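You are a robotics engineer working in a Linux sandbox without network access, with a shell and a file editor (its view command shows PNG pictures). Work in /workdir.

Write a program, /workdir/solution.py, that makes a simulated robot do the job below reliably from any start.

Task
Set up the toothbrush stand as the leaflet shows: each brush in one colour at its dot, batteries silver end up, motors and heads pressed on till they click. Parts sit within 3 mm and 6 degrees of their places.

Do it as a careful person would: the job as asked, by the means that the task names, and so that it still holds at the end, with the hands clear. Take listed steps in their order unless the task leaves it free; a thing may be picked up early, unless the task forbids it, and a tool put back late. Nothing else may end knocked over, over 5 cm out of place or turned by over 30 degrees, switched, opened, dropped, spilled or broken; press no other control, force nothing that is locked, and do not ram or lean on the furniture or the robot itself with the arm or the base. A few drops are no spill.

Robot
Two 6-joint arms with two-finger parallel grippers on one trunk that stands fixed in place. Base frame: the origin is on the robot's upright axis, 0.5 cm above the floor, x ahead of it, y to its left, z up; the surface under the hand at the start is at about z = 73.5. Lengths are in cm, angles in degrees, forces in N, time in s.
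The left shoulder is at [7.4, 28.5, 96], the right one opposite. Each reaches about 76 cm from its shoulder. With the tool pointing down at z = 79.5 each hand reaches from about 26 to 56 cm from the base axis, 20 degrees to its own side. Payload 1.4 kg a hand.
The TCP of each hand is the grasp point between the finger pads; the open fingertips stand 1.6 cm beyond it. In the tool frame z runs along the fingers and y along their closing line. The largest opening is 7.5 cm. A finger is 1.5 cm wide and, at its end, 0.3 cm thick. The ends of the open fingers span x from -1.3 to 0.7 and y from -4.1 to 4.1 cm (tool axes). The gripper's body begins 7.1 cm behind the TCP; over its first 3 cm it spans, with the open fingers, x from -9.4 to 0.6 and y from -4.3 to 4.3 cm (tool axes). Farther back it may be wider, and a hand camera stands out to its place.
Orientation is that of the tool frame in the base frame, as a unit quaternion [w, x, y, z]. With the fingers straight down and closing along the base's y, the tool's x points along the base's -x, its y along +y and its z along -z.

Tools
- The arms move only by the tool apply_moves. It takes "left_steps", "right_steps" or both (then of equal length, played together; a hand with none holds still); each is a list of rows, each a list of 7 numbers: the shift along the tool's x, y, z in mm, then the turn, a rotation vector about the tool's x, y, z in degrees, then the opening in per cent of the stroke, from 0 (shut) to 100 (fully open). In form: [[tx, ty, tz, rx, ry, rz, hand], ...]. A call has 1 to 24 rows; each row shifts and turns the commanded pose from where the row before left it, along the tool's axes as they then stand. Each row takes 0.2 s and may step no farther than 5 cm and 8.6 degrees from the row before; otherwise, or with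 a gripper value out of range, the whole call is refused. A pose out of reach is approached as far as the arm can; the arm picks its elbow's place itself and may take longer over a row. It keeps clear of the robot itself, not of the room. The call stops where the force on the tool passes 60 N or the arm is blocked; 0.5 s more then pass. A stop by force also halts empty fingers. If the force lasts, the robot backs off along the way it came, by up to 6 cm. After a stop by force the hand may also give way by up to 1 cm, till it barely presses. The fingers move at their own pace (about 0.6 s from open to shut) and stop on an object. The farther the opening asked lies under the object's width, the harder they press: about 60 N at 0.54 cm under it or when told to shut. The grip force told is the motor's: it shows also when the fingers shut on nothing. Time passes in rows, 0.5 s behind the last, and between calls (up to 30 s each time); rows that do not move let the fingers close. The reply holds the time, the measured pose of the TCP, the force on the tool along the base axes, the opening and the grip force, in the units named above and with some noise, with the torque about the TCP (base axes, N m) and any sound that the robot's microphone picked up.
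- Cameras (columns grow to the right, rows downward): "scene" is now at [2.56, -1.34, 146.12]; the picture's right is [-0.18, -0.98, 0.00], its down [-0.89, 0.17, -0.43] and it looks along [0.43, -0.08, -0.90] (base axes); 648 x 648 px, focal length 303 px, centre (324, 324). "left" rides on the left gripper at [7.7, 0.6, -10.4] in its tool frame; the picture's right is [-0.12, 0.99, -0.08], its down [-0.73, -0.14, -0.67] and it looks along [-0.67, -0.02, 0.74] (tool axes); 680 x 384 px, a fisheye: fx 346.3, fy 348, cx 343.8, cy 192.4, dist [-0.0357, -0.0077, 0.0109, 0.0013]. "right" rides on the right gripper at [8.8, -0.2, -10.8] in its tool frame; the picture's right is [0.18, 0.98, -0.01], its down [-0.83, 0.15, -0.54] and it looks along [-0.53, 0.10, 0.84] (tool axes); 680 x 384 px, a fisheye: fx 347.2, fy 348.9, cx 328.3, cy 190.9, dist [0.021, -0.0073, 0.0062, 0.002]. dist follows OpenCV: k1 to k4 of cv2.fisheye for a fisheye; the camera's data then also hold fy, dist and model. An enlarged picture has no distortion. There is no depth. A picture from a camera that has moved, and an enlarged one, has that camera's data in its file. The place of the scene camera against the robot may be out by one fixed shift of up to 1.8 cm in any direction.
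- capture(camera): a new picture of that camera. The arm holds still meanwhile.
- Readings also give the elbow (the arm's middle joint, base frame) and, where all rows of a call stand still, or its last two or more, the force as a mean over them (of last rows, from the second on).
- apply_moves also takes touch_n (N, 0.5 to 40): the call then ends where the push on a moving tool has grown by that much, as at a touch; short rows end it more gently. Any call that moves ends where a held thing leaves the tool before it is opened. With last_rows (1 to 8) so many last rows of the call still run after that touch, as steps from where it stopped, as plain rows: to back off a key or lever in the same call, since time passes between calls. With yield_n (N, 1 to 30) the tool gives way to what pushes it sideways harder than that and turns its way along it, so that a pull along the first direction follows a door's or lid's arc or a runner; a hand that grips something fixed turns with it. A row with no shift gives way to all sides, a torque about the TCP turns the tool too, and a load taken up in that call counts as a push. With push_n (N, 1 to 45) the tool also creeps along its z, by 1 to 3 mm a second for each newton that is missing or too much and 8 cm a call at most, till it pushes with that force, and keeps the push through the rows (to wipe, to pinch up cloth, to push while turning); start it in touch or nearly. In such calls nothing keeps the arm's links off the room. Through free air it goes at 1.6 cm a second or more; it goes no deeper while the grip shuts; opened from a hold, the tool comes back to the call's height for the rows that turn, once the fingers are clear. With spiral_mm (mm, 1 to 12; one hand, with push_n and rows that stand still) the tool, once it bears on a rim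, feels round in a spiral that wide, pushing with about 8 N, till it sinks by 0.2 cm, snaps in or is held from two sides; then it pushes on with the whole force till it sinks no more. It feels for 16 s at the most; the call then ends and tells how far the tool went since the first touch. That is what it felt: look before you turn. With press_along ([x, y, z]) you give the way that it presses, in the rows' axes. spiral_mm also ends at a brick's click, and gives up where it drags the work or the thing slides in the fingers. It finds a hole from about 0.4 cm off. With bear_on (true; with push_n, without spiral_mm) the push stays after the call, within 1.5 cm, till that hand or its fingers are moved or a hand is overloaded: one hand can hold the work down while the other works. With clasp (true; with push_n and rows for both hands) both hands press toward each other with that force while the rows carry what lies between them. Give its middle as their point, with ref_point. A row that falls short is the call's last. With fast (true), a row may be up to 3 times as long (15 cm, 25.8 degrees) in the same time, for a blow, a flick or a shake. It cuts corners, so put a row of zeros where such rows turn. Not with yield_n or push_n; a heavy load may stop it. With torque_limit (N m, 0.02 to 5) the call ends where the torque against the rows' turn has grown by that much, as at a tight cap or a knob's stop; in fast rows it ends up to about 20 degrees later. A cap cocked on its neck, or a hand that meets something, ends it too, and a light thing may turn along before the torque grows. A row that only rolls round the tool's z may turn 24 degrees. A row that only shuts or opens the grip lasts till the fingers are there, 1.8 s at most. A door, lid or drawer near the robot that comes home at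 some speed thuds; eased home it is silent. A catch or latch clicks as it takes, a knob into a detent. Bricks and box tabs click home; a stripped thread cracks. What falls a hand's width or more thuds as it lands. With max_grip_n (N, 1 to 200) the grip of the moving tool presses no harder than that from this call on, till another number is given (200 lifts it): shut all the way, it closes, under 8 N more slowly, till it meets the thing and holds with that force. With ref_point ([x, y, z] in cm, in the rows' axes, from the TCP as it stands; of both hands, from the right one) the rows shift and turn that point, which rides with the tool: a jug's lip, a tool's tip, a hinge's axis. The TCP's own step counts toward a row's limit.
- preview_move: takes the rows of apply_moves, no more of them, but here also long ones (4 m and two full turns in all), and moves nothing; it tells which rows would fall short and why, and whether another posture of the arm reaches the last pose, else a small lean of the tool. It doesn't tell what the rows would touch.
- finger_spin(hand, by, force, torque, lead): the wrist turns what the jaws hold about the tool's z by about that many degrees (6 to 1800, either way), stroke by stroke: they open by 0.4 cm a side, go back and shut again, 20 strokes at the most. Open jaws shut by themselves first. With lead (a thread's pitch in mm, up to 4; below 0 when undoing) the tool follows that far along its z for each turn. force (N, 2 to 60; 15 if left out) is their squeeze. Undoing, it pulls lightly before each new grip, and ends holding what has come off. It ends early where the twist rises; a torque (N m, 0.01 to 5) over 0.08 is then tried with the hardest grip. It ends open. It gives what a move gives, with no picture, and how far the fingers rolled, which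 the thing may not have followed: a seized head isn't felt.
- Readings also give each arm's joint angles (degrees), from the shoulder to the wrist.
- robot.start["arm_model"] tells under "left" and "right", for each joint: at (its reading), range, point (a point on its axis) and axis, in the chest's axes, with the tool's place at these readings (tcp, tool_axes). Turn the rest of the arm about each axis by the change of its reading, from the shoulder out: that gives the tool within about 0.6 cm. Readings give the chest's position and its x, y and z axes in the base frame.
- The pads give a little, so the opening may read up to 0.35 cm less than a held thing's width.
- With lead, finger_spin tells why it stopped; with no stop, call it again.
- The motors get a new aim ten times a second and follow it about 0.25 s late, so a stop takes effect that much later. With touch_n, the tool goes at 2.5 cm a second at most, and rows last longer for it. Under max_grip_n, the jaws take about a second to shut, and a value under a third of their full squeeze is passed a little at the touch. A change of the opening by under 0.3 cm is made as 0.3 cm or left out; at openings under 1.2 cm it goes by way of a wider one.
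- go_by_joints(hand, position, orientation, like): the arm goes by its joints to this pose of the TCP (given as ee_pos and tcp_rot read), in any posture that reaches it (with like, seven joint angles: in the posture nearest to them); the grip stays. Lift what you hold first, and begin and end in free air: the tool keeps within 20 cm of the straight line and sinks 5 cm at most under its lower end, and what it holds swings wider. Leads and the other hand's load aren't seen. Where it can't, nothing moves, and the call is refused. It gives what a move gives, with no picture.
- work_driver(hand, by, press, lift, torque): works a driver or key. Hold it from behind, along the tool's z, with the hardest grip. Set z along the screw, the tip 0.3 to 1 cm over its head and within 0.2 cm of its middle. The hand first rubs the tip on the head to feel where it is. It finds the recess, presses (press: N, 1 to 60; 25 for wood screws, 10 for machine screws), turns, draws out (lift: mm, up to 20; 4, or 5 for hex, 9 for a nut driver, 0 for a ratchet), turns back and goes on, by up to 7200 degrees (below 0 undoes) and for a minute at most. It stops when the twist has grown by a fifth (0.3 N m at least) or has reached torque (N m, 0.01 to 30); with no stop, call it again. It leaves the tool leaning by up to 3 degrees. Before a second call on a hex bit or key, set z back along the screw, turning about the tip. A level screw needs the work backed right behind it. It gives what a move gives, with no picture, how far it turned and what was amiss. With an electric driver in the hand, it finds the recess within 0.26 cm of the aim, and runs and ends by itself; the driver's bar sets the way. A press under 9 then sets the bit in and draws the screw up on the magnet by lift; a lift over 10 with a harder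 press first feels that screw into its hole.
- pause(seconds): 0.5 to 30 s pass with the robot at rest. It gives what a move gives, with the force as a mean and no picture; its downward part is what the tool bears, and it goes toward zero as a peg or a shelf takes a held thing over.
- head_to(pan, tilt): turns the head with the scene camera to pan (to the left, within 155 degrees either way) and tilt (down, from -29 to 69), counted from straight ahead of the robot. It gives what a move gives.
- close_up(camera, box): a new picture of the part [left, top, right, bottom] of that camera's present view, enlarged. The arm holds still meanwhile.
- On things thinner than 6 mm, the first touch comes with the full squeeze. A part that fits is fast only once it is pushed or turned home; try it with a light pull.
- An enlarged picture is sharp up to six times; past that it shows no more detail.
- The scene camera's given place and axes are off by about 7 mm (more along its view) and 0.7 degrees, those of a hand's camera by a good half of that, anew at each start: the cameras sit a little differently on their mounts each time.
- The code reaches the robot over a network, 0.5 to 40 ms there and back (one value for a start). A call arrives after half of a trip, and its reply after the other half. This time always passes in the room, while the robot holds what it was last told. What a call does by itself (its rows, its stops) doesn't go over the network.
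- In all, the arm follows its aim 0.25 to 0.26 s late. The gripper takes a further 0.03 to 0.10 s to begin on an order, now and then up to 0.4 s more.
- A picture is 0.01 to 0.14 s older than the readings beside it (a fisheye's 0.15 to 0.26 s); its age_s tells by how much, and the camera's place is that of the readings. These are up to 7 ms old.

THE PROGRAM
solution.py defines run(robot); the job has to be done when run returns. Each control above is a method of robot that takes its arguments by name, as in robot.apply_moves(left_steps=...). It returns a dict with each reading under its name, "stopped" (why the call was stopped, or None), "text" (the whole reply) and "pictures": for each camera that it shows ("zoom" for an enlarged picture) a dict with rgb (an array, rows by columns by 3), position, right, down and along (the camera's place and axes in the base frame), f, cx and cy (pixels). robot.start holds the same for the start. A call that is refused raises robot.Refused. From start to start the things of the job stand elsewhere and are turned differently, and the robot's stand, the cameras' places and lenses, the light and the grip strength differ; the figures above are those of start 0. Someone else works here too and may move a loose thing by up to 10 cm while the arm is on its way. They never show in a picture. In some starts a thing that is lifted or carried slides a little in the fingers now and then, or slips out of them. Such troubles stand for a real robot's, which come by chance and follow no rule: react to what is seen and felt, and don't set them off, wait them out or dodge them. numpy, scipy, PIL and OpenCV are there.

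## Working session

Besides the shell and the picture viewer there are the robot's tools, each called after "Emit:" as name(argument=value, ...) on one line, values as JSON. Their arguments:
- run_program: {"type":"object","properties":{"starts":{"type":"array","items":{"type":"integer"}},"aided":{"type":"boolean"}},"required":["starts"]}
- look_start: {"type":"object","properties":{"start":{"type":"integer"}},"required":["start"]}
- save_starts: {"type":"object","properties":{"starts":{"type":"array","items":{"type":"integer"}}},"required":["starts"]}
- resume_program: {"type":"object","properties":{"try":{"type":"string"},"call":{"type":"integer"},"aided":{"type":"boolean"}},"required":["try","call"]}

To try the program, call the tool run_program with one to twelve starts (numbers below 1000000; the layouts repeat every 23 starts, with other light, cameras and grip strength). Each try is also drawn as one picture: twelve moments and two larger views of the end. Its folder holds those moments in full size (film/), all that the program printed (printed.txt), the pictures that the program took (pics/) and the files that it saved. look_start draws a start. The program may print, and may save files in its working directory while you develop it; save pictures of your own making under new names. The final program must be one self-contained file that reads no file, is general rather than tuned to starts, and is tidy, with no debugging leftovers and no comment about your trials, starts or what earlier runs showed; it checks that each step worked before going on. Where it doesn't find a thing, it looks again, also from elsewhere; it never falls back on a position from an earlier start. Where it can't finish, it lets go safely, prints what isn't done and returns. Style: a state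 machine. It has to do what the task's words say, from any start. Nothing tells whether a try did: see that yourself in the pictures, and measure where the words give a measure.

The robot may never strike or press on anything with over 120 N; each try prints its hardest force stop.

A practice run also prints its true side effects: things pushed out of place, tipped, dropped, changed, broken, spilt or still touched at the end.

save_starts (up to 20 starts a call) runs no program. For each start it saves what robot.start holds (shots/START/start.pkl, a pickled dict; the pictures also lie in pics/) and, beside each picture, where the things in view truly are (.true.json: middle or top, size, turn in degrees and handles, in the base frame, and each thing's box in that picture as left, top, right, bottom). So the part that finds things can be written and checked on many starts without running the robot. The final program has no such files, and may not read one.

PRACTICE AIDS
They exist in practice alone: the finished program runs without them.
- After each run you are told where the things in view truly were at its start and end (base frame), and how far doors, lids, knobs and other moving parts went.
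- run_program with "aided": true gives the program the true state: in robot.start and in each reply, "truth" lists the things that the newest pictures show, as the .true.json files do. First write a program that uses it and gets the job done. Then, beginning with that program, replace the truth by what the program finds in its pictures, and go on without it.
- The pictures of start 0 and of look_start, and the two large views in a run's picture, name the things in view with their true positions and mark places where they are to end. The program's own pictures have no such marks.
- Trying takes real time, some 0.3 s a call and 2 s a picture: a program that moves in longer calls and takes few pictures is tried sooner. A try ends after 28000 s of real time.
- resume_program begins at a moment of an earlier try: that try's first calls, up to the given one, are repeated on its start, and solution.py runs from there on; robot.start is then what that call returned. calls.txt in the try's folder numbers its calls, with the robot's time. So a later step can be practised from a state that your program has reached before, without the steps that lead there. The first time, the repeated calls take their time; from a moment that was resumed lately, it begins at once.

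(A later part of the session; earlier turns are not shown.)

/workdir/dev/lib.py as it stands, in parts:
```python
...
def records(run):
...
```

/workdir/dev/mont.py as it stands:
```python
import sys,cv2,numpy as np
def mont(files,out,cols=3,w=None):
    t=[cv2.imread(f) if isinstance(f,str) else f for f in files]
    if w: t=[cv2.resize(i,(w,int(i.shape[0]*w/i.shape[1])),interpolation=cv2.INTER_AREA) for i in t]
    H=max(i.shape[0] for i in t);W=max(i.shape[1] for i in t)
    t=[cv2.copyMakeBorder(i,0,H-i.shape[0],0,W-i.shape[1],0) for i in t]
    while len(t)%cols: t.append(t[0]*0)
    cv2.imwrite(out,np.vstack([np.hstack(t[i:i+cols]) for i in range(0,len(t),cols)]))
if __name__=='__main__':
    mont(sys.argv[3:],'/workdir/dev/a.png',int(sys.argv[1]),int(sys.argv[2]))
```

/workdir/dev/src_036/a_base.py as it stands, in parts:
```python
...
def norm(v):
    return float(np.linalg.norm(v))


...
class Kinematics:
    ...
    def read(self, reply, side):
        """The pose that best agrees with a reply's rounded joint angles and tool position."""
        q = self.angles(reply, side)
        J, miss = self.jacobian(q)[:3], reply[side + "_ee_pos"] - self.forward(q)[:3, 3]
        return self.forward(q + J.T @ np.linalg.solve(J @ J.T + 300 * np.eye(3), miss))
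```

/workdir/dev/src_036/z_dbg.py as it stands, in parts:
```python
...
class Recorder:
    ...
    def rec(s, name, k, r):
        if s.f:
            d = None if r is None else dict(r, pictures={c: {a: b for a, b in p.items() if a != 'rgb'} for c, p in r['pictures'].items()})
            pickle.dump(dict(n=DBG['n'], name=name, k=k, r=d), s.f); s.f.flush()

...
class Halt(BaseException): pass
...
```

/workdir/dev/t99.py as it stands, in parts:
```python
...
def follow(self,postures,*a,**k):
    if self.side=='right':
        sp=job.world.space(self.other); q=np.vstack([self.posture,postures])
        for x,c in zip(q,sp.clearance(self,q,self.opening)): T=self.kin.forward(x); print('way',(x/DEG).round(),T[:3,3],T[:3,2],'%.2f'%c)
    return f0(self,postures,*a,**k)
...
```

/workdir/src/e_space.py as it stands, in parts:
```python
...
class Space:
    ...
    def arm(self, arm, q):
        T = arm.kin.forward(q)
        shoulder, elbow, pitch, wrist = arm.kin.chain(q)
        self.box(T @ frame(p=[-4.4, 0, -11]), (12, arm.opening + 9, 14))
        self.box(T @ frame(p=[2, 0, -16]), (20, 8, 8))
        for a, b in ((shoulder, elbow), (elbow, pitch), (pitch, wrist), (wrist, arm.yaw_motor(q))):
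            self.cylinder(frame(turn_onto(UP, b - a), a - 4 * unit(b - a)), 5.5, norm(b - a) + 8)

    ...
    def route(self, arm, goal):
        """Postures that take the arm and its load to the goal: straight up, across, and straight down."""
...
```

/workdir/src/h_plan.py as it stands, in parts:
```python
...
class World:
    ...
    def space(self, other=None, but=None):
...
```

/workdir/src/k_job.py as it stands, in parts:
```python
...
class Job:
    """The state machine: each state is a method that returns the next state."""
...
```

```bash
cd /workdir; cat src/z_dbg.py; cat dev/y.py; cat dev/build.py; cat dev/ed.py
```

```text
import pickle, time, resource
np.set_printoptions(precision=2, suppress=True, linewidth=200)
DBG = dict(n=0, file=None, t0=time.time())


def log(*a):
    if DBG['file'] is None:
        DBG['file'] = open('log.txt', 'w')
    print('[%d]' % DBG['n'], *[('%.2f' % x if isinstance(x, float) else x) for x in a], file=DBG['file'], flush=True)


class Recorder:
    def __init__(s, robot):
        s.r, s.start, s.Refused = robot, robot.start, robot.Refused
        s.f = None if getattr(robot, '__dict__', {}).get('replay') else open('rec.pkl', 'wb')
        DBG['rec'] = s
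        s.rec('start', {}, robot.start)

    def rec(s, name, k, r):
        if s.f:
            d = None if r is None else dict(r, pictures={c: {a: b for a, b in p.items() if a != 'rgb'} for c, p in r['pictures'].items()})
            pickle.dump(dict(n=DBG['n'], name=name, k=k, r=d), s.f); s.f.flush()

    def __getattr__(s, name):
        def call(**k):
            DBG['n'] += 1
            try: r = getattr(s.r, name)(**k)
            except s.Refused as e:
                log('REFUSED', name, str(e)[:200]); s.rec(name, k, None); raise
            s.rec(name, k, r)
            extra = [l for l in r['text'].split('\n') if l and not l.startswith(('left_', 'right_', 'time_s', 'chest', 'head pan')) and 'joints allow' not in l and 'stops so far' not in l]
            if name not in ('capture', 'close_up') and (extra or r['stopped']): log('REPLY', r['stopped'], extra)
            return r
        return call


class JobPickler(pickle.Pickler):
    def persistent_id(s, o):
        if isinstance(o, Recorder): return 'robot'
        if s.light and isinstance(o, np.ndarray) and o.dtype == np.uint8: return o.shape
        if isinstance(o, Kind): return o.name.upper()
        if isinstance(o, type) and globals().get(o.__name__) is o and o.__name__ not in ('Rotation', 'ConvexHull'): return o.__name__

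    def reducer_override(s, o):
        if isinstance(o, View):
            d = dict(o.__dict__, levels={}, glimpses={}, drawn=None, paints=None, open=None, dark=None)
            return (object.__new__, (type(o),), d)
        if type(o).__name__ in globals() and globals()[type(o).__name__] is type(o):
            return (object.__new__, (type(o),), dict(o.__dict__))
        return NotImplemented


class JobUnpickler(pickle.Unpickler):
    def persistent_load(s, k):
        return np.zeros(k, np.uint8) if isinstance(k, tuple) else s.robot if k == 'robot' else globals()[k]


def checkpoint(job, last=False):
    import os
    os.makedirs('ck', exist_ok=True)
    name = 'job.pkl' if last else 'ck/ck_%d.pkl' % DBG['n']
    if last or not os.path.exists(name):
        with open(name, 'wb') as f:
            p = JobPickler(f, 4); p.light = not last; p.dump(job)


def restore(path, robot=None):
    with open(path, 'rb') as f:
        u = JobUnpickler(f); u.robot = robot
        job = u.load()
    w = job.world
    if w and not isinstance(w.leaflet, list): w.leaflet = [] if w.leaflet is None else [Body([Hull(corners(0.004, 1, LEAFLET_SLANT), "white")], w.leaflet @ frame(about(1, LEAFLET_LEAN)), 45)]
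    if w and not isinstance(w.walls, Walls):
        w.walls = job.swept_walls(bearing(w.leaflet[0].pose[:3, 0]) + np.radians([-14, 0, 14]) if w.leaflet else np.arange(-45, 46, 15) * DEG)
        for s in w.leaflet: w.walls.widen(s.point(corners(0, 1, LEAFLET_SLANT)), FAR)
        if len(w.marks): w.walls.widen(np.c_[w.marks, w.marks[:, 0]], HAND_ROOM)
    return job


RESUME = None
STOP = None


def show(views, bodies, others):
    for view in views: show1(view, bodies, others)


def show1(view, bodies, others):
    import os
    os.makedirs('ov', exist_ok=True)
    im = view.__dict__.get('drawn')
    if im is None: im = view.rgb[:, :, ::-1].copy()
    for b in bodies:
        o = Outline(view, b, [x for x in (*bodies, *others) if x is not b], 7)
        for u in view.project(o.P): cv2.circle(im, tuple(int(x) for x in np.round(u * 16)), 18, (255, 0, 255) if len(bodies) == 1 else (0, 255, 255), -1, cv2.LINE_AA, 4)
    view.drawn = im
    cv2.imwrite('ov/%d.jpg' % view.__dict__.get('n', DBG['n']), im)


def snap(arm, picture):
    d = norm((arm.reading @ arm.mount)[:3, 3] - picture['position'])
    if d > 0.04: log('moved before picture', d)
    job = DBG.get('job')
    if job and job.world and not job.views:
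        with open('ck/v_%d.pkl' % DBG['n'], 'wb') as f:
            p = JobPickler(f, 4); p.light = True; p.dump(job)


def trace(job):
    DBG['job'] = job
    t = max(a.reply['time_s'] for a in job.arms)
    if job.world and not job.views: checkpoint(job)
    if STOP and STOP(job): raise Halt()


class Halt(BaseException): pass


def debug_run(robot):
    import traceback
    robot = Recorder(robot)
    job = restore(RESUME, robot) if RESUME else Job(robot)
    if RESUME: DBG['n'] = int(RESUME.split('ck_')[1].split('.')[0])
    try: job.run()
    except Halt: log('HALT')
    except Exception: log(traceback.format_exc()); print(traceback.format_exc()[-400:])
RESUME='/workdir/runs/034_start132/ck/ck_728.pkl'
STOP=lambda job: job.state.name=='CHECK' or job.troubles>1
import sys,glob,re
final='final' in sys.argv
out=''
for f in sorted(glob.glob('/workdir/src/*.py')):
    if final and 'z_dbg' in f: continue
    for l in open(f):
        if final and l.rstrip().endswith('#DBG'): continue
        out+=l
for a in sys.argv[1:]:
    if a.endswith('.py'): out+='\n\n'+open(a).read()
open('/workdir/solution.py','w').write(out); compile(out,'solution.py','exec'); print(len(out.split('\n')),'lines')
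def sub(f,*pairs):
    import glob
    p=glob.glob('/workdir/src/%s*.py'%f)[0]; s=open(p).read()
    for a,b in zip(pairs[::2],pairs[1::2]):
        assert s.count(a)==1,(s.count(a),a)
        s=s.replace(a,b)
    open(p,'w').write(s)
def block(f,start,end,new):
    import glob
    p=glob.glob('/workdir/src/%s*.py'%f)[0]; s=open(p).read()
    assert s.count(start)==1,(s.count(start),start)
    a=s.index(start); b=s.index(end,a+len(start)) if end else len(s)
    open(p,'w').write(s[:a]+new+s[b:])
```

```bash
cd /workdir; cat src/c_parts.py; sed -n 120,218p src/a_base.py
```

```text
# ------------------------------------------------------------------- parts

COLOURS = ("blue", "red", "green")
SOCKET_X = (-4.74, 0.987, 6.714)
BEAKER_X, TUBE_X, ROW_Y, DOT_Y, PLATE_TOP = -11.475, 12.146, 0.217, -3.278, 1.6
RINGS = [(x, 1.422, 1.975, 4.19) for x in SOCKET_X] + [(BEAKER_X, 2.518, 3.09, 2.765), (TUBE_X, 1.58, 2.074, 2.98)]
HOLDER_TOP = 0.8
TABLE = 73.5    # about where the table is; the stand tells it exactly


def corners(length, width, height):
    return np.array(list(itertools.product((-length / 2, length / 2), (-width / 2, width / 2), (0, height))))


def stand_shapes(colours):
    rings = [Lathe([(outer, PLATE_TOP, "white"), (outer, top, "white"), (inner, top, "white"),
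                    (inner, PLATE_TOP, "white")], frame(p=[x, ROW_Y, 0])) for x, inner, outer, top in RINGS]
    dots = [Lathe([(0.8, 0, c), (0, 0, c)], frame(p=[x, DOT_Y, PLATE_TOP + 0.08])) for x, c in zip(SOCKET_X, colours)]
    top = [(sx * (14.555 + d), sy * (4.463 + d), PLATE_TOP - h) for sx in (-1, 1) for sy in (-1, 1)
           for d, h in ((0.02, 0.001), (0.15, 0.04), (0.25, 0.13))]
    return rings + dots + [Hull(top, "white")]


class Stand(Body):
    """The stand: x runs from the beaker's ring to the tube's, and the dots lie toward -y."""

    def __init__(self, colours, pose, scale):
        super().__init__(stand_shapes(colours), pose, scale)
        self.colours = colours

    @property
    def pitch(self):
        """The step from one socket to the next."""
        return self.scale * (SOCKET_X[1] - SOCKET_X[0]) * self.pose[:3, 0]


def handle_shapes(c):
    return [Lathe([(0, 0, c), (1.25, 0, c), (1.36, 0.15, c), (1.36, 6.192, c), (1.07, 6.192, c), (1.07, 7.078, c),
                   (0.987, 7.2, c), (0.85, 7.2, c), (0.77, 3.2, c), (0, 3.2, c)])]


def battery_shapes(c):
    return [Lathe([(0, 0, c), (0.68, 0, c), (0.724, 0.04, c), (0.724, 3.623, "silver"), (0.71, 4.917, "silver"),
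                   (0.678, 4.957, "steel"), (0.28, 4.957, "silver"), (0.28, 5.02, "silver"), (0.254, 5.05, "steel"),
                   (0, 5.05, "steel")])]


def motor_shapes(c):
    return [Lathe([(0, 2.2, c), (1.15, 2.2, c), (1.22, 0, c), (1.34, 0, c), (1.36, 2.62, "white"), (1.36, 3.37, c),
                   (1.31, 4.1, c), (1.19, 4.75, c), (0.906, 5.585, c), (0.24, 5.585, "steel"), (0.24, 7.08, "steel"),
                   (0.16, 7.2, "steel"), (0, 7.2, "steel")])]


def head_shapes(c):
    return [Lathe([(0, 0, c), (0.728, 0, c), (0.712, 1.79, c), (0.356, 3.38, c), (0.327, 5.15, c)]),
            Lathe([(0, -0.3, "white"), (0.655, -0.3, "white"), (0.655, 0.3, "white"), (0.585, 0.3, "white"),
                   (0.585, 0.99, "white"), (0, 0.99, "white")], frame(about(0, 90 * DEG), [0, 0, 5.7]))]


def tube_shapes(c):
    rings = ((1.64, 1.58, 3.27), (1.86, 1.257, 6), (2.09, 0.688, 9), (2.28, 0.083, 11.65))
    return [Hull(np.vstack([oval(*ring, 24) for ring in rings]), c, creases=True),
            Lathe([(0, 0, "white"), (1.39, 0, "white"), (1.51, 0.15, "white"), (1.505, 2.11, c), (1.57, 2.11, c),
                   (1.6, 2.77, "white"), (1.598, 3.27, c), (1.3, 3.37, c)])]


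def beaker_shapes(c):
    return [Lathe([(0, 0, c), (2.3, 0, c), (2.845, 8.5, c), (2.78, 8.6, c), (2.5, 8.6, c), (2.0, 0.4, c), (0, 0.4, c)])]


@dataclass(eq=False)
class Kind:
    """One sort of part, at the size that goes with a 30 cm stand; heights count from its foot."""
    name: str
    shapes: object
    tiers: tuple        # (from, to, radius) of the cylinders that enclose it
    patch: float        # the height of the middle of its own colour
    grips: tuple        # where it may be held: (height, width, cost, bearings of the hand or None for any)
    squeeze: float
    seat: float         # the height of its foot over the stand's underside, once it is home
    entry: float        # how far it travels from the mouth of its place until it is home
    period: int = 0     # the turn after which it looks the same again, or 0 if it is round
    drop: float = 0.0   # how far short of home the fingers have to let it go
    tight: float = 0.0  # how far short of home it stays until it is pressed and clicks
    pressing: tuple = ()    # where it is better held for that, if it has to be taken anew
    flare: float = 0.0  # how much wider than at a grip it may be further up

    @property
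    def length(self):
        return self.tiers[-1][1]

    @property
    def radius(self):
        return self.tiers[0][2]


HANDLE = Kind("handle", handle_shapes, ((0, 6.2, 1.35), (6.2, 7.2, 1.07)), 3.5,
              ((5.0, 2.7, 0, None),), 30, 1.6, 2.6)
BATTERY = Kind("battery", battery_shapes, ((0, 5.05, 0.71),), 1.8,
               ((4.2, 1.44, 0, None),), 25, 4.95, 3.85, drop=1.35)
MOTOR = Kind("motor", motor_shapes, ((0, 4.6, 1.35), (4.6, 5.6, 1.15), (5.6, 7.2, 0.3)), 2.7,
             ((2.6, 2.7, 0, None),), 60, 7.79, 1.01, tight=0.2, pressing=((6.35, 0.48, 0, None),))
HEAD = Kind("head", head_shapes, ((0, 2.6, 0.72), (2.6, 5.0, 0.5), (5.0, 6.36, 0.85)), 2.0,
            ((5.7, 1.31, 0, (0, 180)), (5.7, 1.31, 0.5, (90, 270)), (1.4, 1.43, 4, None)), 60, 13.4, 1.6,
            period=360, tight=1.2)
TUBE = Kind("tube", tube_shapes, ((0, 2.1, 1.5), (2.1, 7.0, 1.95), (7.0, 11.6, 2.3)), 6.8,
            ((9.2, 1.45, 0, (0, 180)), (7.5, 4.2, 2.5, (90, 270)), (3.4, 3.25, 4, None)), 12, 1.6, 1.4,
            period=180, flare=0.4)
BEAKER = Kind("beaker", beaker_shapes, ((0, 4.3, 2.55), (4.3, 8.6, 2.85)), 4.5,
              ((7.6, 5.69, 0, None),), 25, 1.6, 1.2)
STEPS = ((HANDLE,), (BATTERY,), (MOTOR,), (HEAD,), (TUBE, BEAKER))
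KINDS_OF = {**{c: (HANDLE, MOTOR, HEAD) for c in COLOURS}, "black": (BATTERY,), "teal": (TUBE,), "yellow": (BEAKER,)}


class Part(Body):
    """A part of the set. Its state is "missing", "loose", "held", "placed" (at its place) or "home"."""

    def __init__(self, kind, colour, pose=None, scale=1.0):
        super().__init__(kind.shapes(colour), pose, scale)
        self.kind, self.colour, self.state = kind, colour, "missing"
        self.socket, self.clicked = None, False
        self.sought = self.legs = self.presses = 0
        self.failures = []      # the tool's poses at the tries that went wrong

    def __str__(self):
        return self.kind.name if self.colour not in COLOURS else f"{self.colour} {self.kind.name}"

    @property
    def axis(self):
        return self.pose[:3, 2]

    @property
    def middle(self):
        return self.point(self.kind.length / 2 * UP)

    @property
    def upright(self):
        return self.axis[2] > 0.9

    def swung(self, angle, height=None):
        """Its pose when turned on the table about a spot on its axis, or else the one where it is held."""
        pivot = self.point((height or self.kind.grips[0][0]) * UP)
        return frame(about(2, angle), pivot) @ frame(p=-pivot) @ self.pose

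    def lost(self):
        """Notes that the part isn't where it was thought to be, and returns that trouble."""
        self.state, self.socket, self.clicked, self.sought = "missing", None, False, 0
        return Trouble(f"the {self} isn't where it was")

    def skin(self):
        """Points all over the part, in its own axes."""
        return self.scale * np.vstack([oval(r, r, h, 6 if r < 1 else 10) for low, high, r in self.kind.tiers
                                       for h in np.linspace(low, high, 2 + int((high - low) / 3))])


FINGERTIPS = np.array([0, 0, 1.6])


def finger_shapes(opening):
    tip = [(0.53, 0, 1.6), (0.53, 0.28, 1.6), (-0.7, 0, 1.6), (-0.7, 0.28, 1.6)]
    kink = [(0.5, 0, -0.92), (0.5, 0.73, -0.92), (-2.45, -0.03, -0.92), (-2.45, 0.44, -0.92)]
    root = [(0.65, 0.3, -5.4), (0.65, 2.43, -5.4), (-6.5, 0.53, -3.6), (-6.5, 1.2, -3.6), (-6.5, 0.3, -5.4)]
    return [Hull([(x, side * (opening / 2 + t), z) for x, t, z in piece], "robot")
            for side in (1, -1) for piece in (tip + kink, kink + root)]


def palm_shapes(opening):
    half = opening / 2 + 3.6
    outline = ((1.2, -5.0), (1.2, -10), (-9.5, -10), (-9.5, -3.3))
    return [Hull([(x, y, z) for x, z in outline for y in (-half, half)], "robot")]


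def rod(a, b, r):
    length = norm(b - a)
    return Lathe([(0, -r, "robot"), (r, -r, "robot"), (r, length + r, "robot"), (0, length + r, "robot")],
                 frame(turn_onto(UP, b - a), a))


SHELF = frame(p=[2, 0, 79.5]), (28, 86, 5.7)    # the plate that carries the arms: its underside and size
TRUNK = [Body([Hull(corners(*SHELF[1]), "robot")], SHELF[0]), Body([rod(85 * UP, 135 * UP, 3.5)], np.eye(4))]


def hand_balls(opening):
    """Balls (x, y, z, radius) in the tool's axes that fill the fingers, the gripper and its camera."""
    balls = []
    for z, back, front_t, back_t, count in ((1.45, -0.75, 0.3, 0.3, 3), (0.6, -1.4, 0.46, 0.36, 3),
                                            (-0.3, -2.0, 0.62, 0.42, 4), (-1.3, -3.0, 0.9, 0.6, 5),
                                            (-2.4, -4.7, 1.3, 0.9, 5), (-3.7, -6.5, 1.8, 1.3, 5),
                                            (-5.7, -9.4, 2.5, 3.3, 6)):
        for s in np.linspace(0, 1, count):
            r = (front_t + s * (back_t - front_t)) / 2
            x = (0.58 - front_t / 2) * (1 - s) + (back + back_t / 2) * s
            balls += [(x, side * (opening / 2 + r), z, r) for side in (1, -1)]
    balls += [(x, y, -8.6, 1.9) for x in (-0.9, -4.4, -7.9) for y in (-3.2, 0, 3.2)]
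    balls += [(-4.4, 0, -12, 3.3), (-4.4, 0, -16.6, 3.5), (1, 0, -13, 1.2), (3.5, 0, -13, 1.2), (6, 0, -13, 1.2)]
    return np.array(balls)

# -------------------------------------------------------------- kinematics

class Kinematics:
    """Closed-form model of one arm: yaw, three pitches, wrist yaw and roll."""

    def __init__(self, model, chest):
        pts = np.array(model["point"]) + chest
        at = np.radians(model["at"])
        axes = np.array(model["tool_axes"])
        tcp = np.array(model["tcp"]) + chest
        self.base = np.array([pts[0, 0], pts[0, 1], pts[1, 2]])
        self.offset = norm(pts[1] - self.base)
        self.upper = norm(pts[3] - pts[1])
        self.fore = norm(pts[4] - pts[3])
        self.bend = at[3] - angle_between(pts[3] - pts[1], pts[4] - pts[3])
        yaw_axis = unit(model["axis"][5])
        wrist = pts[5] + yaw_axis * ((pts[6] - pts[5]) @ yaw_axis)
        self.link = norm(wrist - pts[4])
        self.tool = axes @ (tcp - wrist)
        span = np.radians(np.array(model["range"])[[0, 1, 3, 4, 5, 6]])
        self.sense = np.ones(6)
        if model["axis"][0][2] < 0:
            span[0], self.sense[[0, 4, 5]] = -span[0, ::-1], -1
        span[2, 0] = self.bend
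        span[4] -= math.pi / 2
        self.low, self.high = span.T

    def chain(self, q):
        """Shoulder, elbow, wrist pitch and wrist centre, for joints of shape (..., 6)."""
        q = np.asarray(q, float)
        out = np.stack([np.cos(q[..., 0]), np.sin(q[..., 0]), 0 * q[..., 0]], -1)

        def way(a):
            return np.sin(a)[..., None] * out + np.cos(a)[..., None] * UP

        shoulder = self.base + self.offset * out
        elbow = shoulder + self.upper * way(q[..., 1])
        pitch = elbow + self.fore * way(q[..., 1] + q[..., 2] - self.bend)
        wrist = pitch + self.link * way(q[..., 1] + q[..., 2] + q[..., 3])
        return shoulder, elbow, pitch, wrist

    def forward(self, q):
        q = np.asarray(q, float)
        R = about(2, q[..., 0]) @ about(1, q[..., 1:4].sum(-1)) @ about(0, q[..., 4]) @ about(2, q[..., 5])
        return frame(R, self.chain(q)[3] + R @ self.tool)

    def axes(self, q):
        """A point on each joint's axis and its direction."""
        shoulder, elbow, pitch, wrist = self.chain(q)
        R = about(2, q[0]) @ about(1, q[1:4].sum())
        side = R[:, 1]
        roll = (R @ about(0, q[4]))[:, 2]
        return (np.array([self.base, shoulder, elbow, pitch, wrist, wrist]),
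                np.array([UP, side, side, side, R[:, 0], roll]))

    def jacobian(self, q, point=None):
        at, way = self.axes(q)
        point = self.forward(q)[:3, 3] if point is None else point
        return np.vstack([np.cross(way, point - at).T, way.T])

    def inverse(self, T):
        """Joints for poses of shape (..., 4, 4) and their least distance to a joint's end."""
        R = T[..., :3, :3]
        w = T[..., :3, 3] - R @ self.tool - self.base
        q0 = np.arctan2(w[..., 1], w[..., 0])
        c, s = np.cos(q0)[..., None], np.sin(q0)[..., None]
        radial = c * R[..., 0, :] + s * R[..., 1, :]
        side = c * R[..., 1, :] - s * R[..., 0, :]
        q4 = -np.arcsin(np.clip(side[..., 2], -1, 1))
        q5 = np.arctan2(side[..., 0], side[..., 1])
        total = np.arctan2(radial[..., 2], R[..., 2, 2]) % (2 * math.pi)
        r = np.hypot(w[..., 0], w[..., 1]) - self.offset - self.link * np.sin(total)
        z = w[..., 2] - self.link * np.cos(total)
        cosine = (r * r + z * z - self.upper ** 2 - self.fore ** 2) / (2 * self.upper * self.fore)
        fold = np.arccos(np.clip(cosine, -1, 1))
        q1 = np.arctan2(r, z) - np.arctan2(self.fore * np.sin(fold), self.upper + self.fore * np.cos(fold))
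        q2 = fold + self.bend
        q = np.stack([q0, q1, q2, total - q1 - q2, q4, q5], -1)
        room = np.minimum(q - self.low, self.high - q)
        room[..., 2] = np.where(cosine > 1, 1 - cosine, np.minimum(0.4 * fold, room[..., 2]))
        return q, room.min(-1)

    def bent(self, q, least):
        """Postures with the wrist drawn in until the elbow is bent that much, since a straight arm is unsteady."""
        return q + np.maximum(self.bend + least - q[..., 2:3], 0) * [0, -0.5, 1, -0.5, 0, 0]

    def as_read(self, q):
        """Joints as the robot counts them."""
        return np.insert(np.degrees(self.sense * q) + [0, 0, 0, 0, 90, 0], 2, 0).tolist()

    def angles(self, reply, side):
        return self.sense * np.radians(np.delete(reply[side + "_joint angles"], 2) - [0, 0, 0, 0, 90, 0])

    def read(self, reply, side):
        """The pose that best agrees with a reply's rounded joint angles and tool position."""
        q = self.angles(reply, side)
        J, miss = self.jacobian(q)[:3], reply[side + "_ee_pos"] - self.forward(q)[:3, 3]
        return self.forward(q + J.T @ np.linalg.solve(J @ J.T + 300 * np.eye(3), miss))
```

```bash
cd /workdir; cat > dev/y.py <<'E'
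RESUME='/workdir/runs/040_start1017/ck/ck_1099.pkl'
def _travel(self, arm, goals, space=None, _t=Job.travel):
    if arm.side=='left': return _t(self,arm,goals,space)
    start=arm.posture
    path=space.route(arm,goals[0])
    def tr(): return [(t['centre'],t['tilt']) for t in arm.reply['truth'] if t['name']=='red brush head']
    for pace in (0.3,0.5,0.65,0.8,0.9,1.0):
        arm.follow(path,pace,3); print('pace',pace,tr(),arm.heard, arm.reply['time_s'])
        if 'pop' in arm.heard: break
        arm.follow([*path[::-1],start],0.3,3); print('  back',tr(),arm.reply['right_ee_pos'],arm.reply['right_joint angles'], arm.reply['time_s'])
    raise Halt()
Job.travel=_travel
E
python3 dev/build.py dev/y.py
```

```text
2998 lines
```

Emit:
resume_program(try="040_start1017", call=1099, aided=true)

```text
start 1017: the program ran to its end; ended at 1797 s after 23 calls; force stops 0; side effects: none; picture: runs/041_start1017/film.png
truly, at the start (base frame, cm): toothbrush stand middle [37.4, 15.4, 76.7], turned -79.0 degrees; blue brush handle middle [45.6, 31.4, 78.1], turned 75.0 degrees; battery middle [62.9, 4.5, 77.0], turned 29.0 degrees; red brush handle middle [42.8, 46.2, 78.1], turned 12.0 degrees; battery middle [55.0, -1.2, 77.0], turned -133.0 degrees; green brush handle middle [28.1, 43.5, 78.1], turned 129.0 degrees; battery middle [43.4, -5.6, 77.0], turned -119.0 degrees; yellow rinsing beaker middle [53.2, 11.5, 78.7], turned -47.0 degrees; teal toothpaste tube middle [76.7, -14.9, 80.1], turned -72.0 degrees; blue brush motor middle [39.5, 39.3, 76.0], turned -21.0 degrees; blue brush head middle [66.4, -11.1, 78.4], turned -61.0 degrees; red brush motor middle [58.9, 34.1, 76.0], turned 104.0 degrees; red brush head middle [62.0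, -10.7, 78.4], turned -50.0 degrees; green brush motor middle [33.9, 50.4, 76.0], turned -36.0 degrees; green brush head middle [60.7, -3.8, 78.4], turned -63.0 degrees
truly, at the end (base frame, cm): toothbrush stand middle [37.4, 15.4, 76.7], turned -79.0 degrees; blue brush handle middle [36.8, 19.6, 79.5], turned 56.0 degrees; battery middle [38.8, 9.2, 81.7], turned -3.0 degrees; red brush handle middle [37.8, 14.4, 79.5], turned 4.0 degrees; battery middle [36.8, 19.6, 81.7], turned -122.0 degrees; green brush handle middle [38.8, 9.1, 79.5], turned 129.0 degrees; battery middle [37.8, 14.3, 81.7], turned -118.0 degrees; yellow rinsing beaker middle [35.7, 25.7, 80.2], turned 56.0 degrees; teal toothpaste tube middle [39.8, 4.2, 81.6], turned -76.0 degrees; blue brush motor middle [36.8, 19.6, 85.3], turned 147.0 degrees; blue brush head middle [36.7, 19.6, 90.2], turned -79.0 degrees; red brush motor middle [37.8, 14.4, 85.3], turned 162.0 degrees; red brush head middle [37.7, 14.4, 90.1], turned -79.0 degrees; green brush motor middle [38.8, 9.1, 85.3], turned 148.0 degrees; green brush head middle [38.7, 9.1, 90.1], turned -80.0 degrees; spares holder middle [60.8, -10.1, 75.7], turned -61.0 degrees
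pace 0.3 [([37.7, 14.4, 90.1], 0)] set() 1717.0
  back [([37.7, 14.4, 90.1], 0)] [47.2, 12.06, 85.68] [41.1, 67.3, 0.0, 31.3, 55.9, 64.3, -41.4] 1726.2
pace 0.5 [([37.7, 14.4, 90.1], 0)] set() 1732.6
  back [([37.7, 14.4, 90.1], 0)] [47.33, 12.19, 85.96] [41.1, 68.4, 0.0, 28.5, 57.3, 64.2, -41.5] 1741.8
pace 0.65 [([37.7, 14.4, 90.1], 0)] set() 1747.0
  back [([37.7, 14.4, 90.1], 0)] [47.22, 12.05, 86.06] [41.1, 67.4, 0.0, 30.3, 56.6, 64.2, -41.4] 1756.4
pace 0.8 [([37.7, 14.4, 90.1], 0)] set() 1760.9
  back [([37.7, 14.4, 90.1], 0)] [47.31, 12.21, 86.42] [41.1, 67.6, 0.0, 29.2, 57.1, 64.0, -41.4] 1770.3
pace 0.9 [([37.7, 14.4, 90.1], 0)] set() 1774.4
  back [([37.7, 14.4, 90.1], 0)] [47.25, 12.37, 86.55] [41.3, 67.2, 0.0, 29.8, 56.6, 64.1, -41.4] 1783.7
pace 1.0 [([37.7, 14.4, 90.1], 0)] set() 1787.4
  back [([37.7, 14.4, 90.1], 0)] [47.27, 12.37, 87.04] [41.2, 66.7, 0.0, 29.9, 56.6, 64.1, -41.4] 1796.7
```

```bash
cd /workdir; python3 - <<'E' 2>&1 | cut -c1-220
exec(open('/workdir/dev/lib.py').read())
L=records('/workdir/runs/040_start1017')
a=[e for e in L if e['n']==1103][0]
print(np.array(a['k']['right_steps']).round(1))
print(a['r']['text'])
L2=records('/workdir/runs/041_start1017')
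b=[e for e in L2 if 'right_steps' in e['k'] and len(e['k']['right_steps'])==16]
print([e['n'] for e in b]); print(np.array(b[-1]['k']['right_steps']).round(1))
for e in L:
    if e['n']<1103 and ('right_steps' in e['k'] or e['k'].get('hand')=='right'): last=e
print(last['n'],last['k'],last['r']['text'][:900])
E
```

```text
[[-20.1   4.9 -34.3   0.7  -0.8  -0.5  73.3]
 [-10.8   6.7 -25.3  -0.    0.    0.   73.3]
 [ -8.9   4.8 -33.    0.3   0.   -0.9  73.3]
 [-10.4  10.9 -30.4   0.    0.    0.   73.3]
 [-24.   17.4  23.8   4.9   1.5   3.3  73.3]
 [-15.4  30.2   7.3   4.2  -1.1   2.9  73.3]
 [ -4.7  34.4   1.6   3.8  -2.1   3.3  73.3]
 [  5.6  34.1  -4.3   3.2  -2.9   3.6  73.3]
 [ 14.   30.4  -9.7   2.5  -3.4   3.9  73.3]
 [ 17.7  22.2 -12.7   1.7  -3.2   3.7  73.3]
 [ 15.4  12.9 -11.7   0.9  -2.5   2.9  73.3]
 [ 11.6   4.1  -0.2   0.3  -0.9   1.1  73.3]
 [ 23.5   0.2  15.2   0.3   2.5  -0.5  73.3]
 [  0.    0.    0.    0.    0.    0.   73.3]
 [  0.    0.    0.    0.    0.    0.   73.3]
 [  0.    0.    0.    0.    0.    0.   73.3]]
time_s: 1712.2
left_ee_pos: [27.22, 31.08, 97.57]
left_tcp_rot: [0.129, 0.67, 0.727, -0.077]
left_wrist_force: [2.7, -0.3, 1.9]
left_mean force: [3.67, -0.03, 1.82]
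left_wrist_torque: [0.04, -0.02, 0.04]
left_opening: 6.85
left_grip_force: 0.0
left_joint angles: [-4.6, -16.6, 0.0, 118.5, 74.3, 73.1, -89.3]
left_elbow: [0.51, 29.61, 121.31]
right_ee_pos: [24.59, 13.2, 93.79]
right_tcp_rot: [0.395, -0.434, 0.782, 0.21]
right_wrist_force: [0.3, 1.0, 2.4]
right_mean force: [0.82, -0.07, 2.25]
right_wrist_torque: [-0.1, 0.02, 0.09]
right_opening: 5.49
right_grip_force: 0.0
right_joint angles: [69.7, 12.2, 0.0, 114.9, 0.4, 100.2, 6.7]
right_elbow: [8.6, -22.9, 121.8]
right joints allow a turn about the tool's z of: [110.0, -130.0]
chest position: [0.0, -0.01, 95.99]
chest axes: [[1.0, 0.0, 0.0], [0.0, 1.0, 0.0], [0.0, 0.0, 1.0]]
heard: pop
[1104, 1120]
[[  8.7  -2.9 -14.7   0.5   2.3   0.2  73.3]
 [ -9.4   4.7 -26.4   0.2   0.    0.   73.3]
 [-11.    8.9 -31.7  -0.    0.    0.   73.3]
 [ -9.2  10.6 -31.8  -0.    0.    0.   73.3]
 [-37.9  19.4  13.7   4.4  -1.1   2.2  73.3]
 [-17.5  29.5   7.3   4.3  -1.2   2.9  73.3]
 [ -5.3  34.7   1.8   3.9  -2.1   3.4  73.3]
 [  5.3  34.6  -4.2   3.2  -2.9   3.7  73.3]
 [ 14.   30.9  -9.8   2.5  -3.4   4.   73.3]
 [ 17.9  22.5 -12.8   1.7  -3.3   3.8  73.3]
 [ 15.7  13.  -11.8   0.9  -2.5   3.   73.3]
 [ 11.8   4.2  -0.5   0.3  -0.9   1.1  73.3]
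 [ 29.    0.1  18.4   0.4   3.3  -0.7  73.3]
 [  0.    0.    0.    0.    0.    0.   73.3]
 [  0.    0.    0.    0.    0.    0.   73.3]
 [  0.    0.    0.    0.    0.    0.   73.3]]
1078 {'hand': 'right', 'position': [47.66897895844896, 12.58040045906772, 86.00931190077183], 'orientation': [0.22759292624728644, -0.6603681598852674, 0.6801289258853896, 0.22257582417218894], 'like': [40.97997293145531
left_ee_pos: [35.39, 25.17, 87.66]
left_tcp_rot: [0.059, -0.544, 0.837, 0.02]
left_wrist_force: [4.8, -0.5, -1.1]
left_wrist_torque: [-0.05, 0.04, -0.05]
left_opening: 5.25
left_grip_force: 22.9
left_joint angles: [4.7, 9.4, 0.0, 117.6, 49.1, 96.0, 70.5]
left_elbow: [12.3, 29.49, 121.98]
right_ee_pos: [47.62, 11.96, 86.83]
right_tcp_rot: [0.226, -0.663, 0.68, 0.215]
right_wrist_force: [-6.6, -5.7, -0.4]
right_wrist_torque: [-0.09, 0.01, 0.02]
right_opening: 5.49
right_grip_force: 0.0
right_joint angles: [40.8, 66.8, 0.0, 30.0, 56.7, 64.3, -41.6]
right_elbow: [25.89, -12.8, 106.4]
chest position: [0.0, -0.01, 95.99]
chest axes: [[1.0, 0.0, 0.0], [0.0, 1.0, 0.0], [0.0, 0.0, 1.0]]
```

```bash
cd /workdir; cat > dev/y.py <<'E'
def debug_run(robot):
    L=[]
    with open('/workdir/runs/040_start1017/rec.pkl','rb') as f:
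        while True:
            try: L.append(pickle.load(f))
            except EOFError: break
    E={e['n']:e for e in L}
    for n in (1100,1101,1102): getattr(robot,E[n]['name'])(**E[n]['k'])
    rows=E[1103]['k']['right_steps']
    def rep(r): print([(t['centre'],t['tilt']) for t in r['truth'] if t['name']=='red brush head'],'pop' in r['text'],r['right_ee_pos'],r['right_joint angles'])
    K=6
    rep(robot.apply_moves(right_steps=rows[:K]))
    robot.capture(camera='scene')
    for i in range(K,9): rep(robot.apply_moves(right_steps=rows[i:i+1]))
E
python3 dev/build.py dev/y.py
```

```text
3000 lines
```

Emit:
resume_program(try="040_start1017", call=1099, aided=true)

```text
start 1017: the program ran to its end; ended at 1712 s after 8 calls; force stops 0; side effects: none; picture: runs/042_start1017/film.png
truly, at the start (base frame, cm): toothbrush stand middle [37.4, 15.4, 76.7], turned -79.0 degrees; blue brush handle middle [45.6, 31.4, 78.1], turned 75.0 degrees; battery middle [62.9, 4.5, 77.0], turned 29.0 degrees; red brush handle middle [42.8, 46.2, 78.1], turned 12.0 degrees; battery middle [55.0, -1.2, 77.0], turned -133.0 degrees; green brush handle middle [28.1, 43.5, 78.1], turned 129.0 degrees; battery middle [43.4, -5.6, 77.0], turned -119.0 degrees; yellow rinsing beaker middle [53.2, 11.5, 78.7], turned -47.0 degrees; teal toothpaste tube middle [76.7, -14.9, 80.1], turned -72.0 degrees; blue brush motor middle [39.5, 39.3, 76.0], turned -21.0 degrees; blue brush head middle [66.4, -11.1, 78.4], turned -61.0 degrees; red brush motor middle [58.9, 34.1, 76.0], turned 104.0 degrees; red brush head middle [62.0, -10.7, 78.4], turned -50.0 degrees; green brush motor middle [33.9, 50.4, 76.0], turned -36.0 degrees; green brush head middle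 [60.7, -3.8, 78.4], turned -63.0 degrees
truly, at the end (base frame, cm): toothbrush stand middle [37.4, 15.4, 76.7], turned -79.0 degrees; blue brush handle middle [36.8, 19.6, 79.5], turned 56.0 degrees; red brush handle middle [37.8, 14.4, 79.5], turned 4.0 degrees; green brush handle middle [38.8, 9.1, 79.5], turned 129.0 degrees; yellow rinsing beaker middle [35.7, 25.7, 80.2], turned 56.0 degrees; teal toothpaste tube middle [39.8, 4.2, 81.6], turned -76.0 degrees; blue brush motor middle [36.8, 19.6, 85.3], turned 147.0 degrees; blue brush head middle [36.7, 19.6, 90.2], turned -79.0 degrees; red brush motor middle [37.8, 14.4, 85.3], turned 162.0 degrees; red brush head middle [37.7, 14.4, 90.1], turned -79.0 degrees; green brush motor middle [38.8, 9.1, 85.3], turned 148.0 degrees; green brush head middle [38.7, 9.1, 90.1], turned -80.0 degrees
[([37.7, 14.4, 90.1], 0)] False [39.38, 14.6, 96.12] [51.0, 46.8, 0.0, 46.8, 53.8, 76.0, -26.1]
[([37.7, 14.4, 90.1], 0)] False [36.47, 15.22, 96.8] [54.8, 38.2, 0.0, 61.3, 43.8, 81.0, -19.7]
[([37.7, 14.4, 90.1], 0)] False [33.01, 15.42, 96.16] [59.0, 30.7, 0.0, 76.2, 33.1, 86.0, -12.4]
[([37.7, 14.4, 90.1], 0)] False [29.75, 15.2, 95.7] [63.2, 23.8, 0.0, 89.3, 22.9, 91.2, -5.7]
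```

```bash
cd /workdir; cat dev/lg.sh; dev/lg.sh 040_start1012 '^\[237\] leg' 75 | cut -c1-170
```

```text
#!/bin/bash
# lg.sh RUN FROM COUNT [exclude-regex]
sed -n "/$2/,\$p" /workdir/runs/$1/log.txt | grep -v "moved before\|${4:-^zzz}" | tr -s ' ' | sed 's/\[ /[/g; s/ \]/]/g; s/\b0\.\([0-9]\)/.\1/g; s/ real=.*//' | cut -c1-170 | head -$3
[237] leg battery right cost 3.52 g -30.00 1.10 skew .00 1 [34.47 -7.22 79.87]
[237] == APPROACH battery t=361
[242] loose battery .47 .82 [-.05 -.14 -.05 -.24 -.03 1.21]
[242] == GRASP battery t=372
[244] poise 1 [3, 4] [-.09 .02] .49 fold 115.78
[245] dipped [-.17 -.02 -.05] .82 [2.11 .03 .01]
[246] loose battery .63 .88 [-.02 .14 -.12 -.35 -.08 .06]
[246] grasp miss [-.1 .21 .03] gap 3.43
[248] poise 2 [3, 4] [.05 -.06] .02 fold 115.64
[250] closed 1.31 1.43 18.10
[251] == CARRY battery t=385
[255] stand right 733 963 [-0. -.05 -.05 -.01 -.24 -.06] 
[258] stand left 667 853 [-.11 -.21 -.13 -.11 -.48 -.02] 
[258] watch 2 .75 .79 32.00
[259] stand right 1265 1493 [.07 -.05 -.09 .12 .15 0.] 
[259] base [-.02 .04 0.] 94 109
[260] stand left 773 936 [.03 .13 -.12 -.09 .22 .14] 
[260] base [.03 .06 .03] 257 282
[260] held battery [.84] [-.03 -.01 .01 .58 -.17 .17]
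[260] == ALIGN battery t=398
[265] poise 4 [3, 4] [-.04 .01] .80 fold 80.96
[266] stand right 1286 1491 [.13 .14 -.06 -.21 .54 .07] 
[266] base [-.01 .01 .01] 143 148
[267] stand left 1124 1467 [-.09 -.1 .11 .06 -.23 -.01] 
[267] base [.07 .11 -0.] 251 270
[267] held battery [.87] [-.09 .02 .07 .09 .13 .03]
[267] poised [-.11 .16] .66 tilt [.32 -1.6]
[270] poise 3 [3, 4] [-.01 .02] .71 fold 80.95
[271] stand right 1210 1434 [-0. .03 -.01 -.13 -.18 .09] 
[271] base [0. .01 .04] 105 108
[272] stand left 1139 1483 [-.11 -.15 -.02 .01 -0. -.01] 
[272] base [.07 .11 -0.] 246 268
[272] held battery [.84] [0. .03 .01 -.14 -.02 -.04]
[272] poised [-0. .03] .74 tilt [.05 -1.15]
[272] == INSERT battery t=408
[273] dipped [-.13 -.2 .19] 1.41 [2.17 .03 .04]
[274] stand right 1393 1599 [-.01 .02 .03 -.07 .02 .06] 
[274] base [-.04 -.01 .02] 128 154
[275] stand left 1267 1611 [-.06 -.1 .01 -.05 -.06 -.05] 
[275] base [.06 .09 -.02] 219 257
[275] held battery [.91] [.03 -0. -.03 -.07 -0. -.02]
[275] seen at [-.18 -.22 -.42] True
[276] sunk [.49 -.52 3.28] tilt [-2.37 2.45] [-1.37 .88 8.44]
[276] == RELEASE battery t=414
[279] == CHECK battery t=419
[280] stand right 891 1100 [-.38 .24 .01 -.09 -.83 0.] 
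[280] base [-0. .01 .06] 113 118
[281] stand left 1424 1726 [-.05 -.11 -.05 -.18 -.08 -.11] 
[281] base [-0. .13 -.01] 166 177
[281] check battery [.48 .52 .24] [.06 -.04 3.25 -1.45 -.01 -.27] False
[281] TROUBLE the battery isn't home yet
[281] == RECOVER battery t=419
[284] == CHOOSE battery t=427
[284] leg battery right cost 1.41 g 10.00 1.10 skew .00 1 [34.47 -7.22 79.87]
[284] == APPROACH battery t=427
[289] loose battery .55 .46 [.7 2.03 -.18 .21 .17 -11.14]
[289] == CHOOSE battery t=437
[289] leg battery right cost .65 g 10.00 1.10 skew .00 1 [34.47 -7.22 79.87]
[289] == APPROACH battery t=437
[292] loose battery .60 .41 [.15 .67 .25 -.01 -.14 7.58]
[292] TROUBLE the battery isn't where it was
[292] == RECOVER battery t=441
[295] == CHOOSE battery t=445
[295] == SEARCH battery t=445
[298] creep 7.50 [.03 -.06 .31 -.41 -.06 .1] [-.42 -1.67 .71 -.73 -1.03 .83]
[304] census battery .26 [24.06 -2.69 74.34] False True
[304] census battery .25 [13.13 -15.29 74.34] False False
[304] == CHOOSE battery t=462
[304] leg battery right cost 1.54 g 5.00 .70 skew .00 1 [34.47 -7.22 79.87]
[304] == APPROACH battery t=462
[308] loose battery .66 .80 [-.2 -.4 -.05 -.08 .37 -1.48]
[308] == GRASP battery t=472
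[311] poise 2 [3, 4] [-.03 -.05] .80 fold 69.07
[312] dipped [-.02 -.01 .03] 1.39 [1.09 -0. 0.]
[313] loose battery .79 .92 [.11 .03 .03 .24 .03 -3.]
```

```bash
cd /workdir; sed -n 1,119p src/a_base.py | grep -v '^$'; grep -n "def \|^class " src/b_vision.py src/f_see.py src/g_find.py | cut -d: -f3- | cut -c1-120
```

```text
"""Sets up the toothbrush stand: handles, batteries, motors and heads, then the tube and the beaker.
The hands' cameras survey the table, and the stand serves to calibrate both arms. Each part is then moved in
one or more legs: it is taken, and either set down to be taken anew or guided into its place while the other
hand watches. Things are located by fitting the outlines of their models to the pictures. Job, at the end of
the file, is the state machine. Lengths are in cm and poses are 4 x 4 matrices in the base frame.
"""
import contextlib
import copy
import itertools
import math
import re
from dataclasses import dataclass
from enum import Enum, auto
import cv2
import numpy as np
from scipy.linalg import block_diag
from scipy.sparse.csgraph import dijkstra
from scipy.spatial import ConvexHull
from scipy.spatial.transform import Rotation
UP = np.array([0.0, 0.0, 1.0])
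DEG = math.pi / 180
# ---------------------------------------------------------------- geometry
def unit(v):
    v = np.asarray(v, float)
    return v / np.maximum(np.linalg.norm(v, axis=-1, keepdims=True), 1e-12)
def norm(v):
    return float(np.linalg.norm(v))
def angle_between(a, b):
    return math.acos(float(np.clip(unit(a) @ unit(b), -1, 1)))
def rot(v):
    return cv2.Rodrigues(np.asarray(v, float))[0]
def rotvec(R):
    return Rotation.from_matrix(R).as_rotvec()
def turn_onto(a, b):
    """The smallest rotation that takes direction a to direction b."""
    c = np.cross(unit(a), unit(b))
    if norm(c) < 1e-9:
        c = np.cross(a, [0.6, 0.8, 0.0])
    return rot(unit(c) * angle_between(a, b))
def about(axis, angle):
    """Rotations about the x (0), y (1) or z (2) axis, one for each angle."""
    angle = np.asarray(angle, float)
    i, j = (axis + 1) % 3, (axis + 2) % 3
    R = np.zeros(angle.shape + (3, 3))
    R[..., axis, axis] = 1
    R[..., i, i] = R[..., j, j] = np.cos(angle)
    R[..., j, i], R[..., i, j] = np.sin(angle), -np.sin(angle)
    return R
def frame(R=None, p=(0, 0, 0)):
    R, p = np.eye(3) if R is None else R, np.asarray(p, float)
    T = np.zeros(np.broadcast_shapes(R.shape[:-2], p.shape[:-1]) + (4, 4))
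    T[..., :3, :3], T[..., :3, 3], T[..., 3, 3] = R, p, 1
    return T
def inv(T):
    R = np.swapaxes(T[..., :3, :3], -1, -2)
    return frame(R, -(R @ T[..., :3, 3:])[..., 0])
def apply(T, P):
    return np.asarray(P, float) @ T[:3, :3].T + T[:3, 3]
def apply_each(T, P):
    """Points (m, 3) carried by each of the poses (n, 4, 4)."""
    return P @ np.swapaxes(T[:, :3, :3], 1, 2) + T[:, None, :3, 3]
def shifted(T, d):
    return frame(T[..., :3, :3], T[..., :3, 3] + d)
def nudged(T, x):
    """T shifted by x[:3] and turned about its own origin by x[3:], in the outer axes."""
    return frame(rot(x[3:]) @ T[:3, :3], T[:3, 3] + x[:3])
def difference(A, B):
    """The x with nudged(B, x) == A."""
    return np.r_[A[:3, 3] - B[:3, 3], rotvec(A[:3, :3] @ B[:3, :3].T)]
def between(A, B, t):
    return nudged(A, t * difference(B, A))
def heading(a):
    return np.array([math.cos(a), math.sin(a), 0.0])
def bearing(v):
    return math.atan2(v[1], v[0])
def leaning(course, lean):
    """The tool's axes with its camera facing along course and its fingers leaning that way from straight down."""
    return about(2, course) @ about(1, math.pi - np.asarray(lean))
def tone(light):
def oval(a, b, h, count=16):
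class Lathe:
    def __init__(self, profile, at=None):
    def edges(self, eye, step):
    def cast(self, eye, rays):
class Hull:
    def __init__(self, points, paint, creases=False):
    def edges(self, eye, step):
    def cast(self, eye, rays):
class Body:
    def __init__(self, shapes, pose, scale=1.0):
    def point(self, local):
    def local(self, P):
    def edges(self, eye, step):
def cast(bodies, eye, rays):
def camera_pose(picture):
class View:
    def __init__(self, picture, pose=None):
    def eye(self):
    def screens(self):
    def bent(self, theta):
    def project(self, P):
    def rays(self, uv):
    def on_level(self, uv, z):
    def inside(self, uv, margin=0):
    def pixel_size(self, P):
    def level(self, k):
    def sample(self, uv, k=1):
class Outline:
    def __init__(self, view, body, others=(), spacing=6.0, side=1.5, clear=5.0):
    def likeness(self, step):
    def scores(self, uv, k):
    def match(self, k, reach):
    def burnt(self):
    def gradient(self):
def leeway(shift, turn, axes=None):
def best_shift(outlines, reach, k):
def aim_view(view, bodies, others, reach, k):
def narrowing(view, point, reach, count=4):
class Fit:
    def __init__(self):
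    def loosen(self, item, information, prior=None):
    def watch(self, views, bodies, others=()):
    def solve(self, stages=((4, 12), (2, 6), (2, 4), (1, 3), (1, 2))):
    def share(self, body):
    def spread(self, item):
def paint_map(view):
def blobs(mask):
def find_stand(view):
def guesses(view, stand):
def sight_stand(view, stand, reach):
def fix_mount(arm, views):
def carry(T, point):
class Calibration:
    def __init__(self, arms, stand):
    def add(self, view, reach):
    def solve(self):
def open_map(view):
def colour_masks(view, colour):
def lying(part, middle, course):
def slid(part, eye, ray, level=60):
class Patch:
    def __init__(self, view, colour, point, width):
    def lay(self, part, slack):
def resting(part, sideways, upward=0.1):
class Glimpse:
def glimpses(view, colour, stand, known, on_table):
def slopes_on(views, plane):
def print_on(views, plane):
def spread_on(plane, view, image, usable):
def leaflet_foot(views, stand):
def find_leaflet(views, stand):
def shows(view, part, others):
def looked_over(views, point):
def census(views, wanted, known, stand, leaflet, shoulders):
    def on_table(p):
    def clash(a, b):
    def alike(a, b):
    def score(lead):
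```

```bash
cd /workdir; python3 - <<'E' 2>&1 | cut -c1-260
exec(open('/workdir/dev/lib.py').read())
for e in records('/workdir/runs/040_start1012'):
    if 270<=e['n']<=286 and e['r']:
        r=e['r']; s='right'
        print(e['n'],e['name'][:5],r.get(s+'_ee_pos'),r.get(s+'_opening'),r.get(s+'_wrist_force'),' | '.join('%s %s t%s'%(t['name'].replace(' brush',''),t['centre'],t['tilt']) for t in r.get('truth') or [] if 'centre' in t and (norm(np.array(t['centre'][:2])-[34.5,-7.2])<3.5 or t['name']=='battery' and t['tilt']>3)))
E
python3 dev/mont.py 4 400 runs/040_start1012/ov/{271,272,274,275,280,281,289,292}.jpg
```

```text
270 apply [34.25, -6.54, 88.23] 1.31 [-1.0, -0.7, -1.1] toothbrush stand [34.9, -6.0, 75.6] t0 | red handle [34.5, -7.1, 78.7] t0 | battery [34.6, -6.9, 85.9] t1
271 close None None None toothbrush stand [34.9, -6.0, 75.6] t0 | red handle [34.5, -7.1, 78.7] t0 | battery [34.6, -6.9, 85.9] t1
272 close None None None toothbrush stand [34.9, -6.0, 75.6] t0 | red handle [34.5, -7.1, 78.7] t0 | battery [34.6, -6.9, 85.9] t1
273 apply [34.05, -6.83, 86.99] 1.31 [-0.8, -2.9, 0.9] toothbrush stand [34.9, -6.0, 75.6] t0 | red handle [34.5, -7.1, 78.7] t0 | battery [34.4, -7.3, 84.8] t1
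274 close None None None toothbrush stand [34.9, -6.0, 75.6] t0 | red handle [34.5, -7.1, 78.7] t0 | battery [34.4, -7.3, 84.8] t1
275 close None None None toothbrush stand [34.9, -6.0, 75.6] t0 | red handle [34.5, -7.1, 78.7] t0 | battery [34.4, -7.3, 84.8] t1
276 apply [34.4, -6.96, 86.81] 1.31 [-0.5, 1.3, 8.2] toothbrush stand [34.9, -6.0, 75.6] t0 | red handle [34.6, -7.2, 78.7] t4 | battery [34.8, -7.5, 84.7] t4
277 apply [34.4, -7.06, 86.96] 1.31 [-1.2, -0.4, 2.0] toothbrush stand [34.9, -6.0, 75.6] t0 | red handle [34.6, -7.2, 78.7] t4 | battery [34.9, -7.5, 84.7] t4
278 apply [34.41, -7.05, 86.97] 4.6 [0.7, 1.5, 0.4] toothbrush stand [34.9, -6.0, 75.6] t0 | red handle [34.6, -7.1, 78.7] t0 | battery [25.1, -0.6, 74.9] t77
279 apply [34.5, -7.14, 92.88] 4.6 [0.3, 0.0, -3.3] toothbrush stand [34.9, -6.0, 75.6] t0 | red handle [34.6, -7.1, 78.7] t0 | battery [24.8, -1.3, 74.2] t90
280 close None None None toothbrush stand [34.9, -6.0, 75.6] t0 | red handle [34.6, -7.1, 78.7] t0 | battery [24.8, -1.3, 74.2] t90
281 close None None None toothbrush stand [34.9, -6.0, 75.6] t0 | red handle [34.6, -7.1, 78.7] t0 | battery [24.8, -1.3, 74.2] t90
282 apply [34.5, -7.14, 92.88] 4.6 [-0.3, 0.4, -2.8] toothbrush stand [34.9, -6.0, 75.6] t0 | red handle [34.6, -7.1, 78.7] t0 | battery [24.8, -1.3, 74.2] t90
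283 apply [34.55, -7.24, 97.85] 4.6 [-0.2, 0.2, -2.7] toothbrush stand [34.9, -6.0, 75.6] t0 | red handle [34.6, -7.1, 78.7] t0 | battery [24.8, -1.3, 74.2] t90
284 go_by [34.57, -7.2, 97.89] 4.6 [-0.6, 0.7, -3.1] toothbrush stand [34.9, -6.0, 75.6] t0 | red handle [34.6, -7.1, 78.7] t0 | battery [24.8, -1.3, 74.2] t90
285 apply [34.57, -7.2, 97.9] 4.6 [-0.9, -0.1, -2.4] toothbrush stand [34.9, -6.0, 75.6] t0 | red handle [34.6, -7.1, 78.7] t0 | battery [24.8, -1.3, 74.2] t90
286 go_by [34.57, -7.2, 97.9] 4.6 [0.0, -0.3, -2.4] toothbrush stand [34.9, -6.0, 75.6] t0 | red handle [34.6, -7.1, 78.7] t0 | battery [24.8, -1.3, 74.2] t90
```

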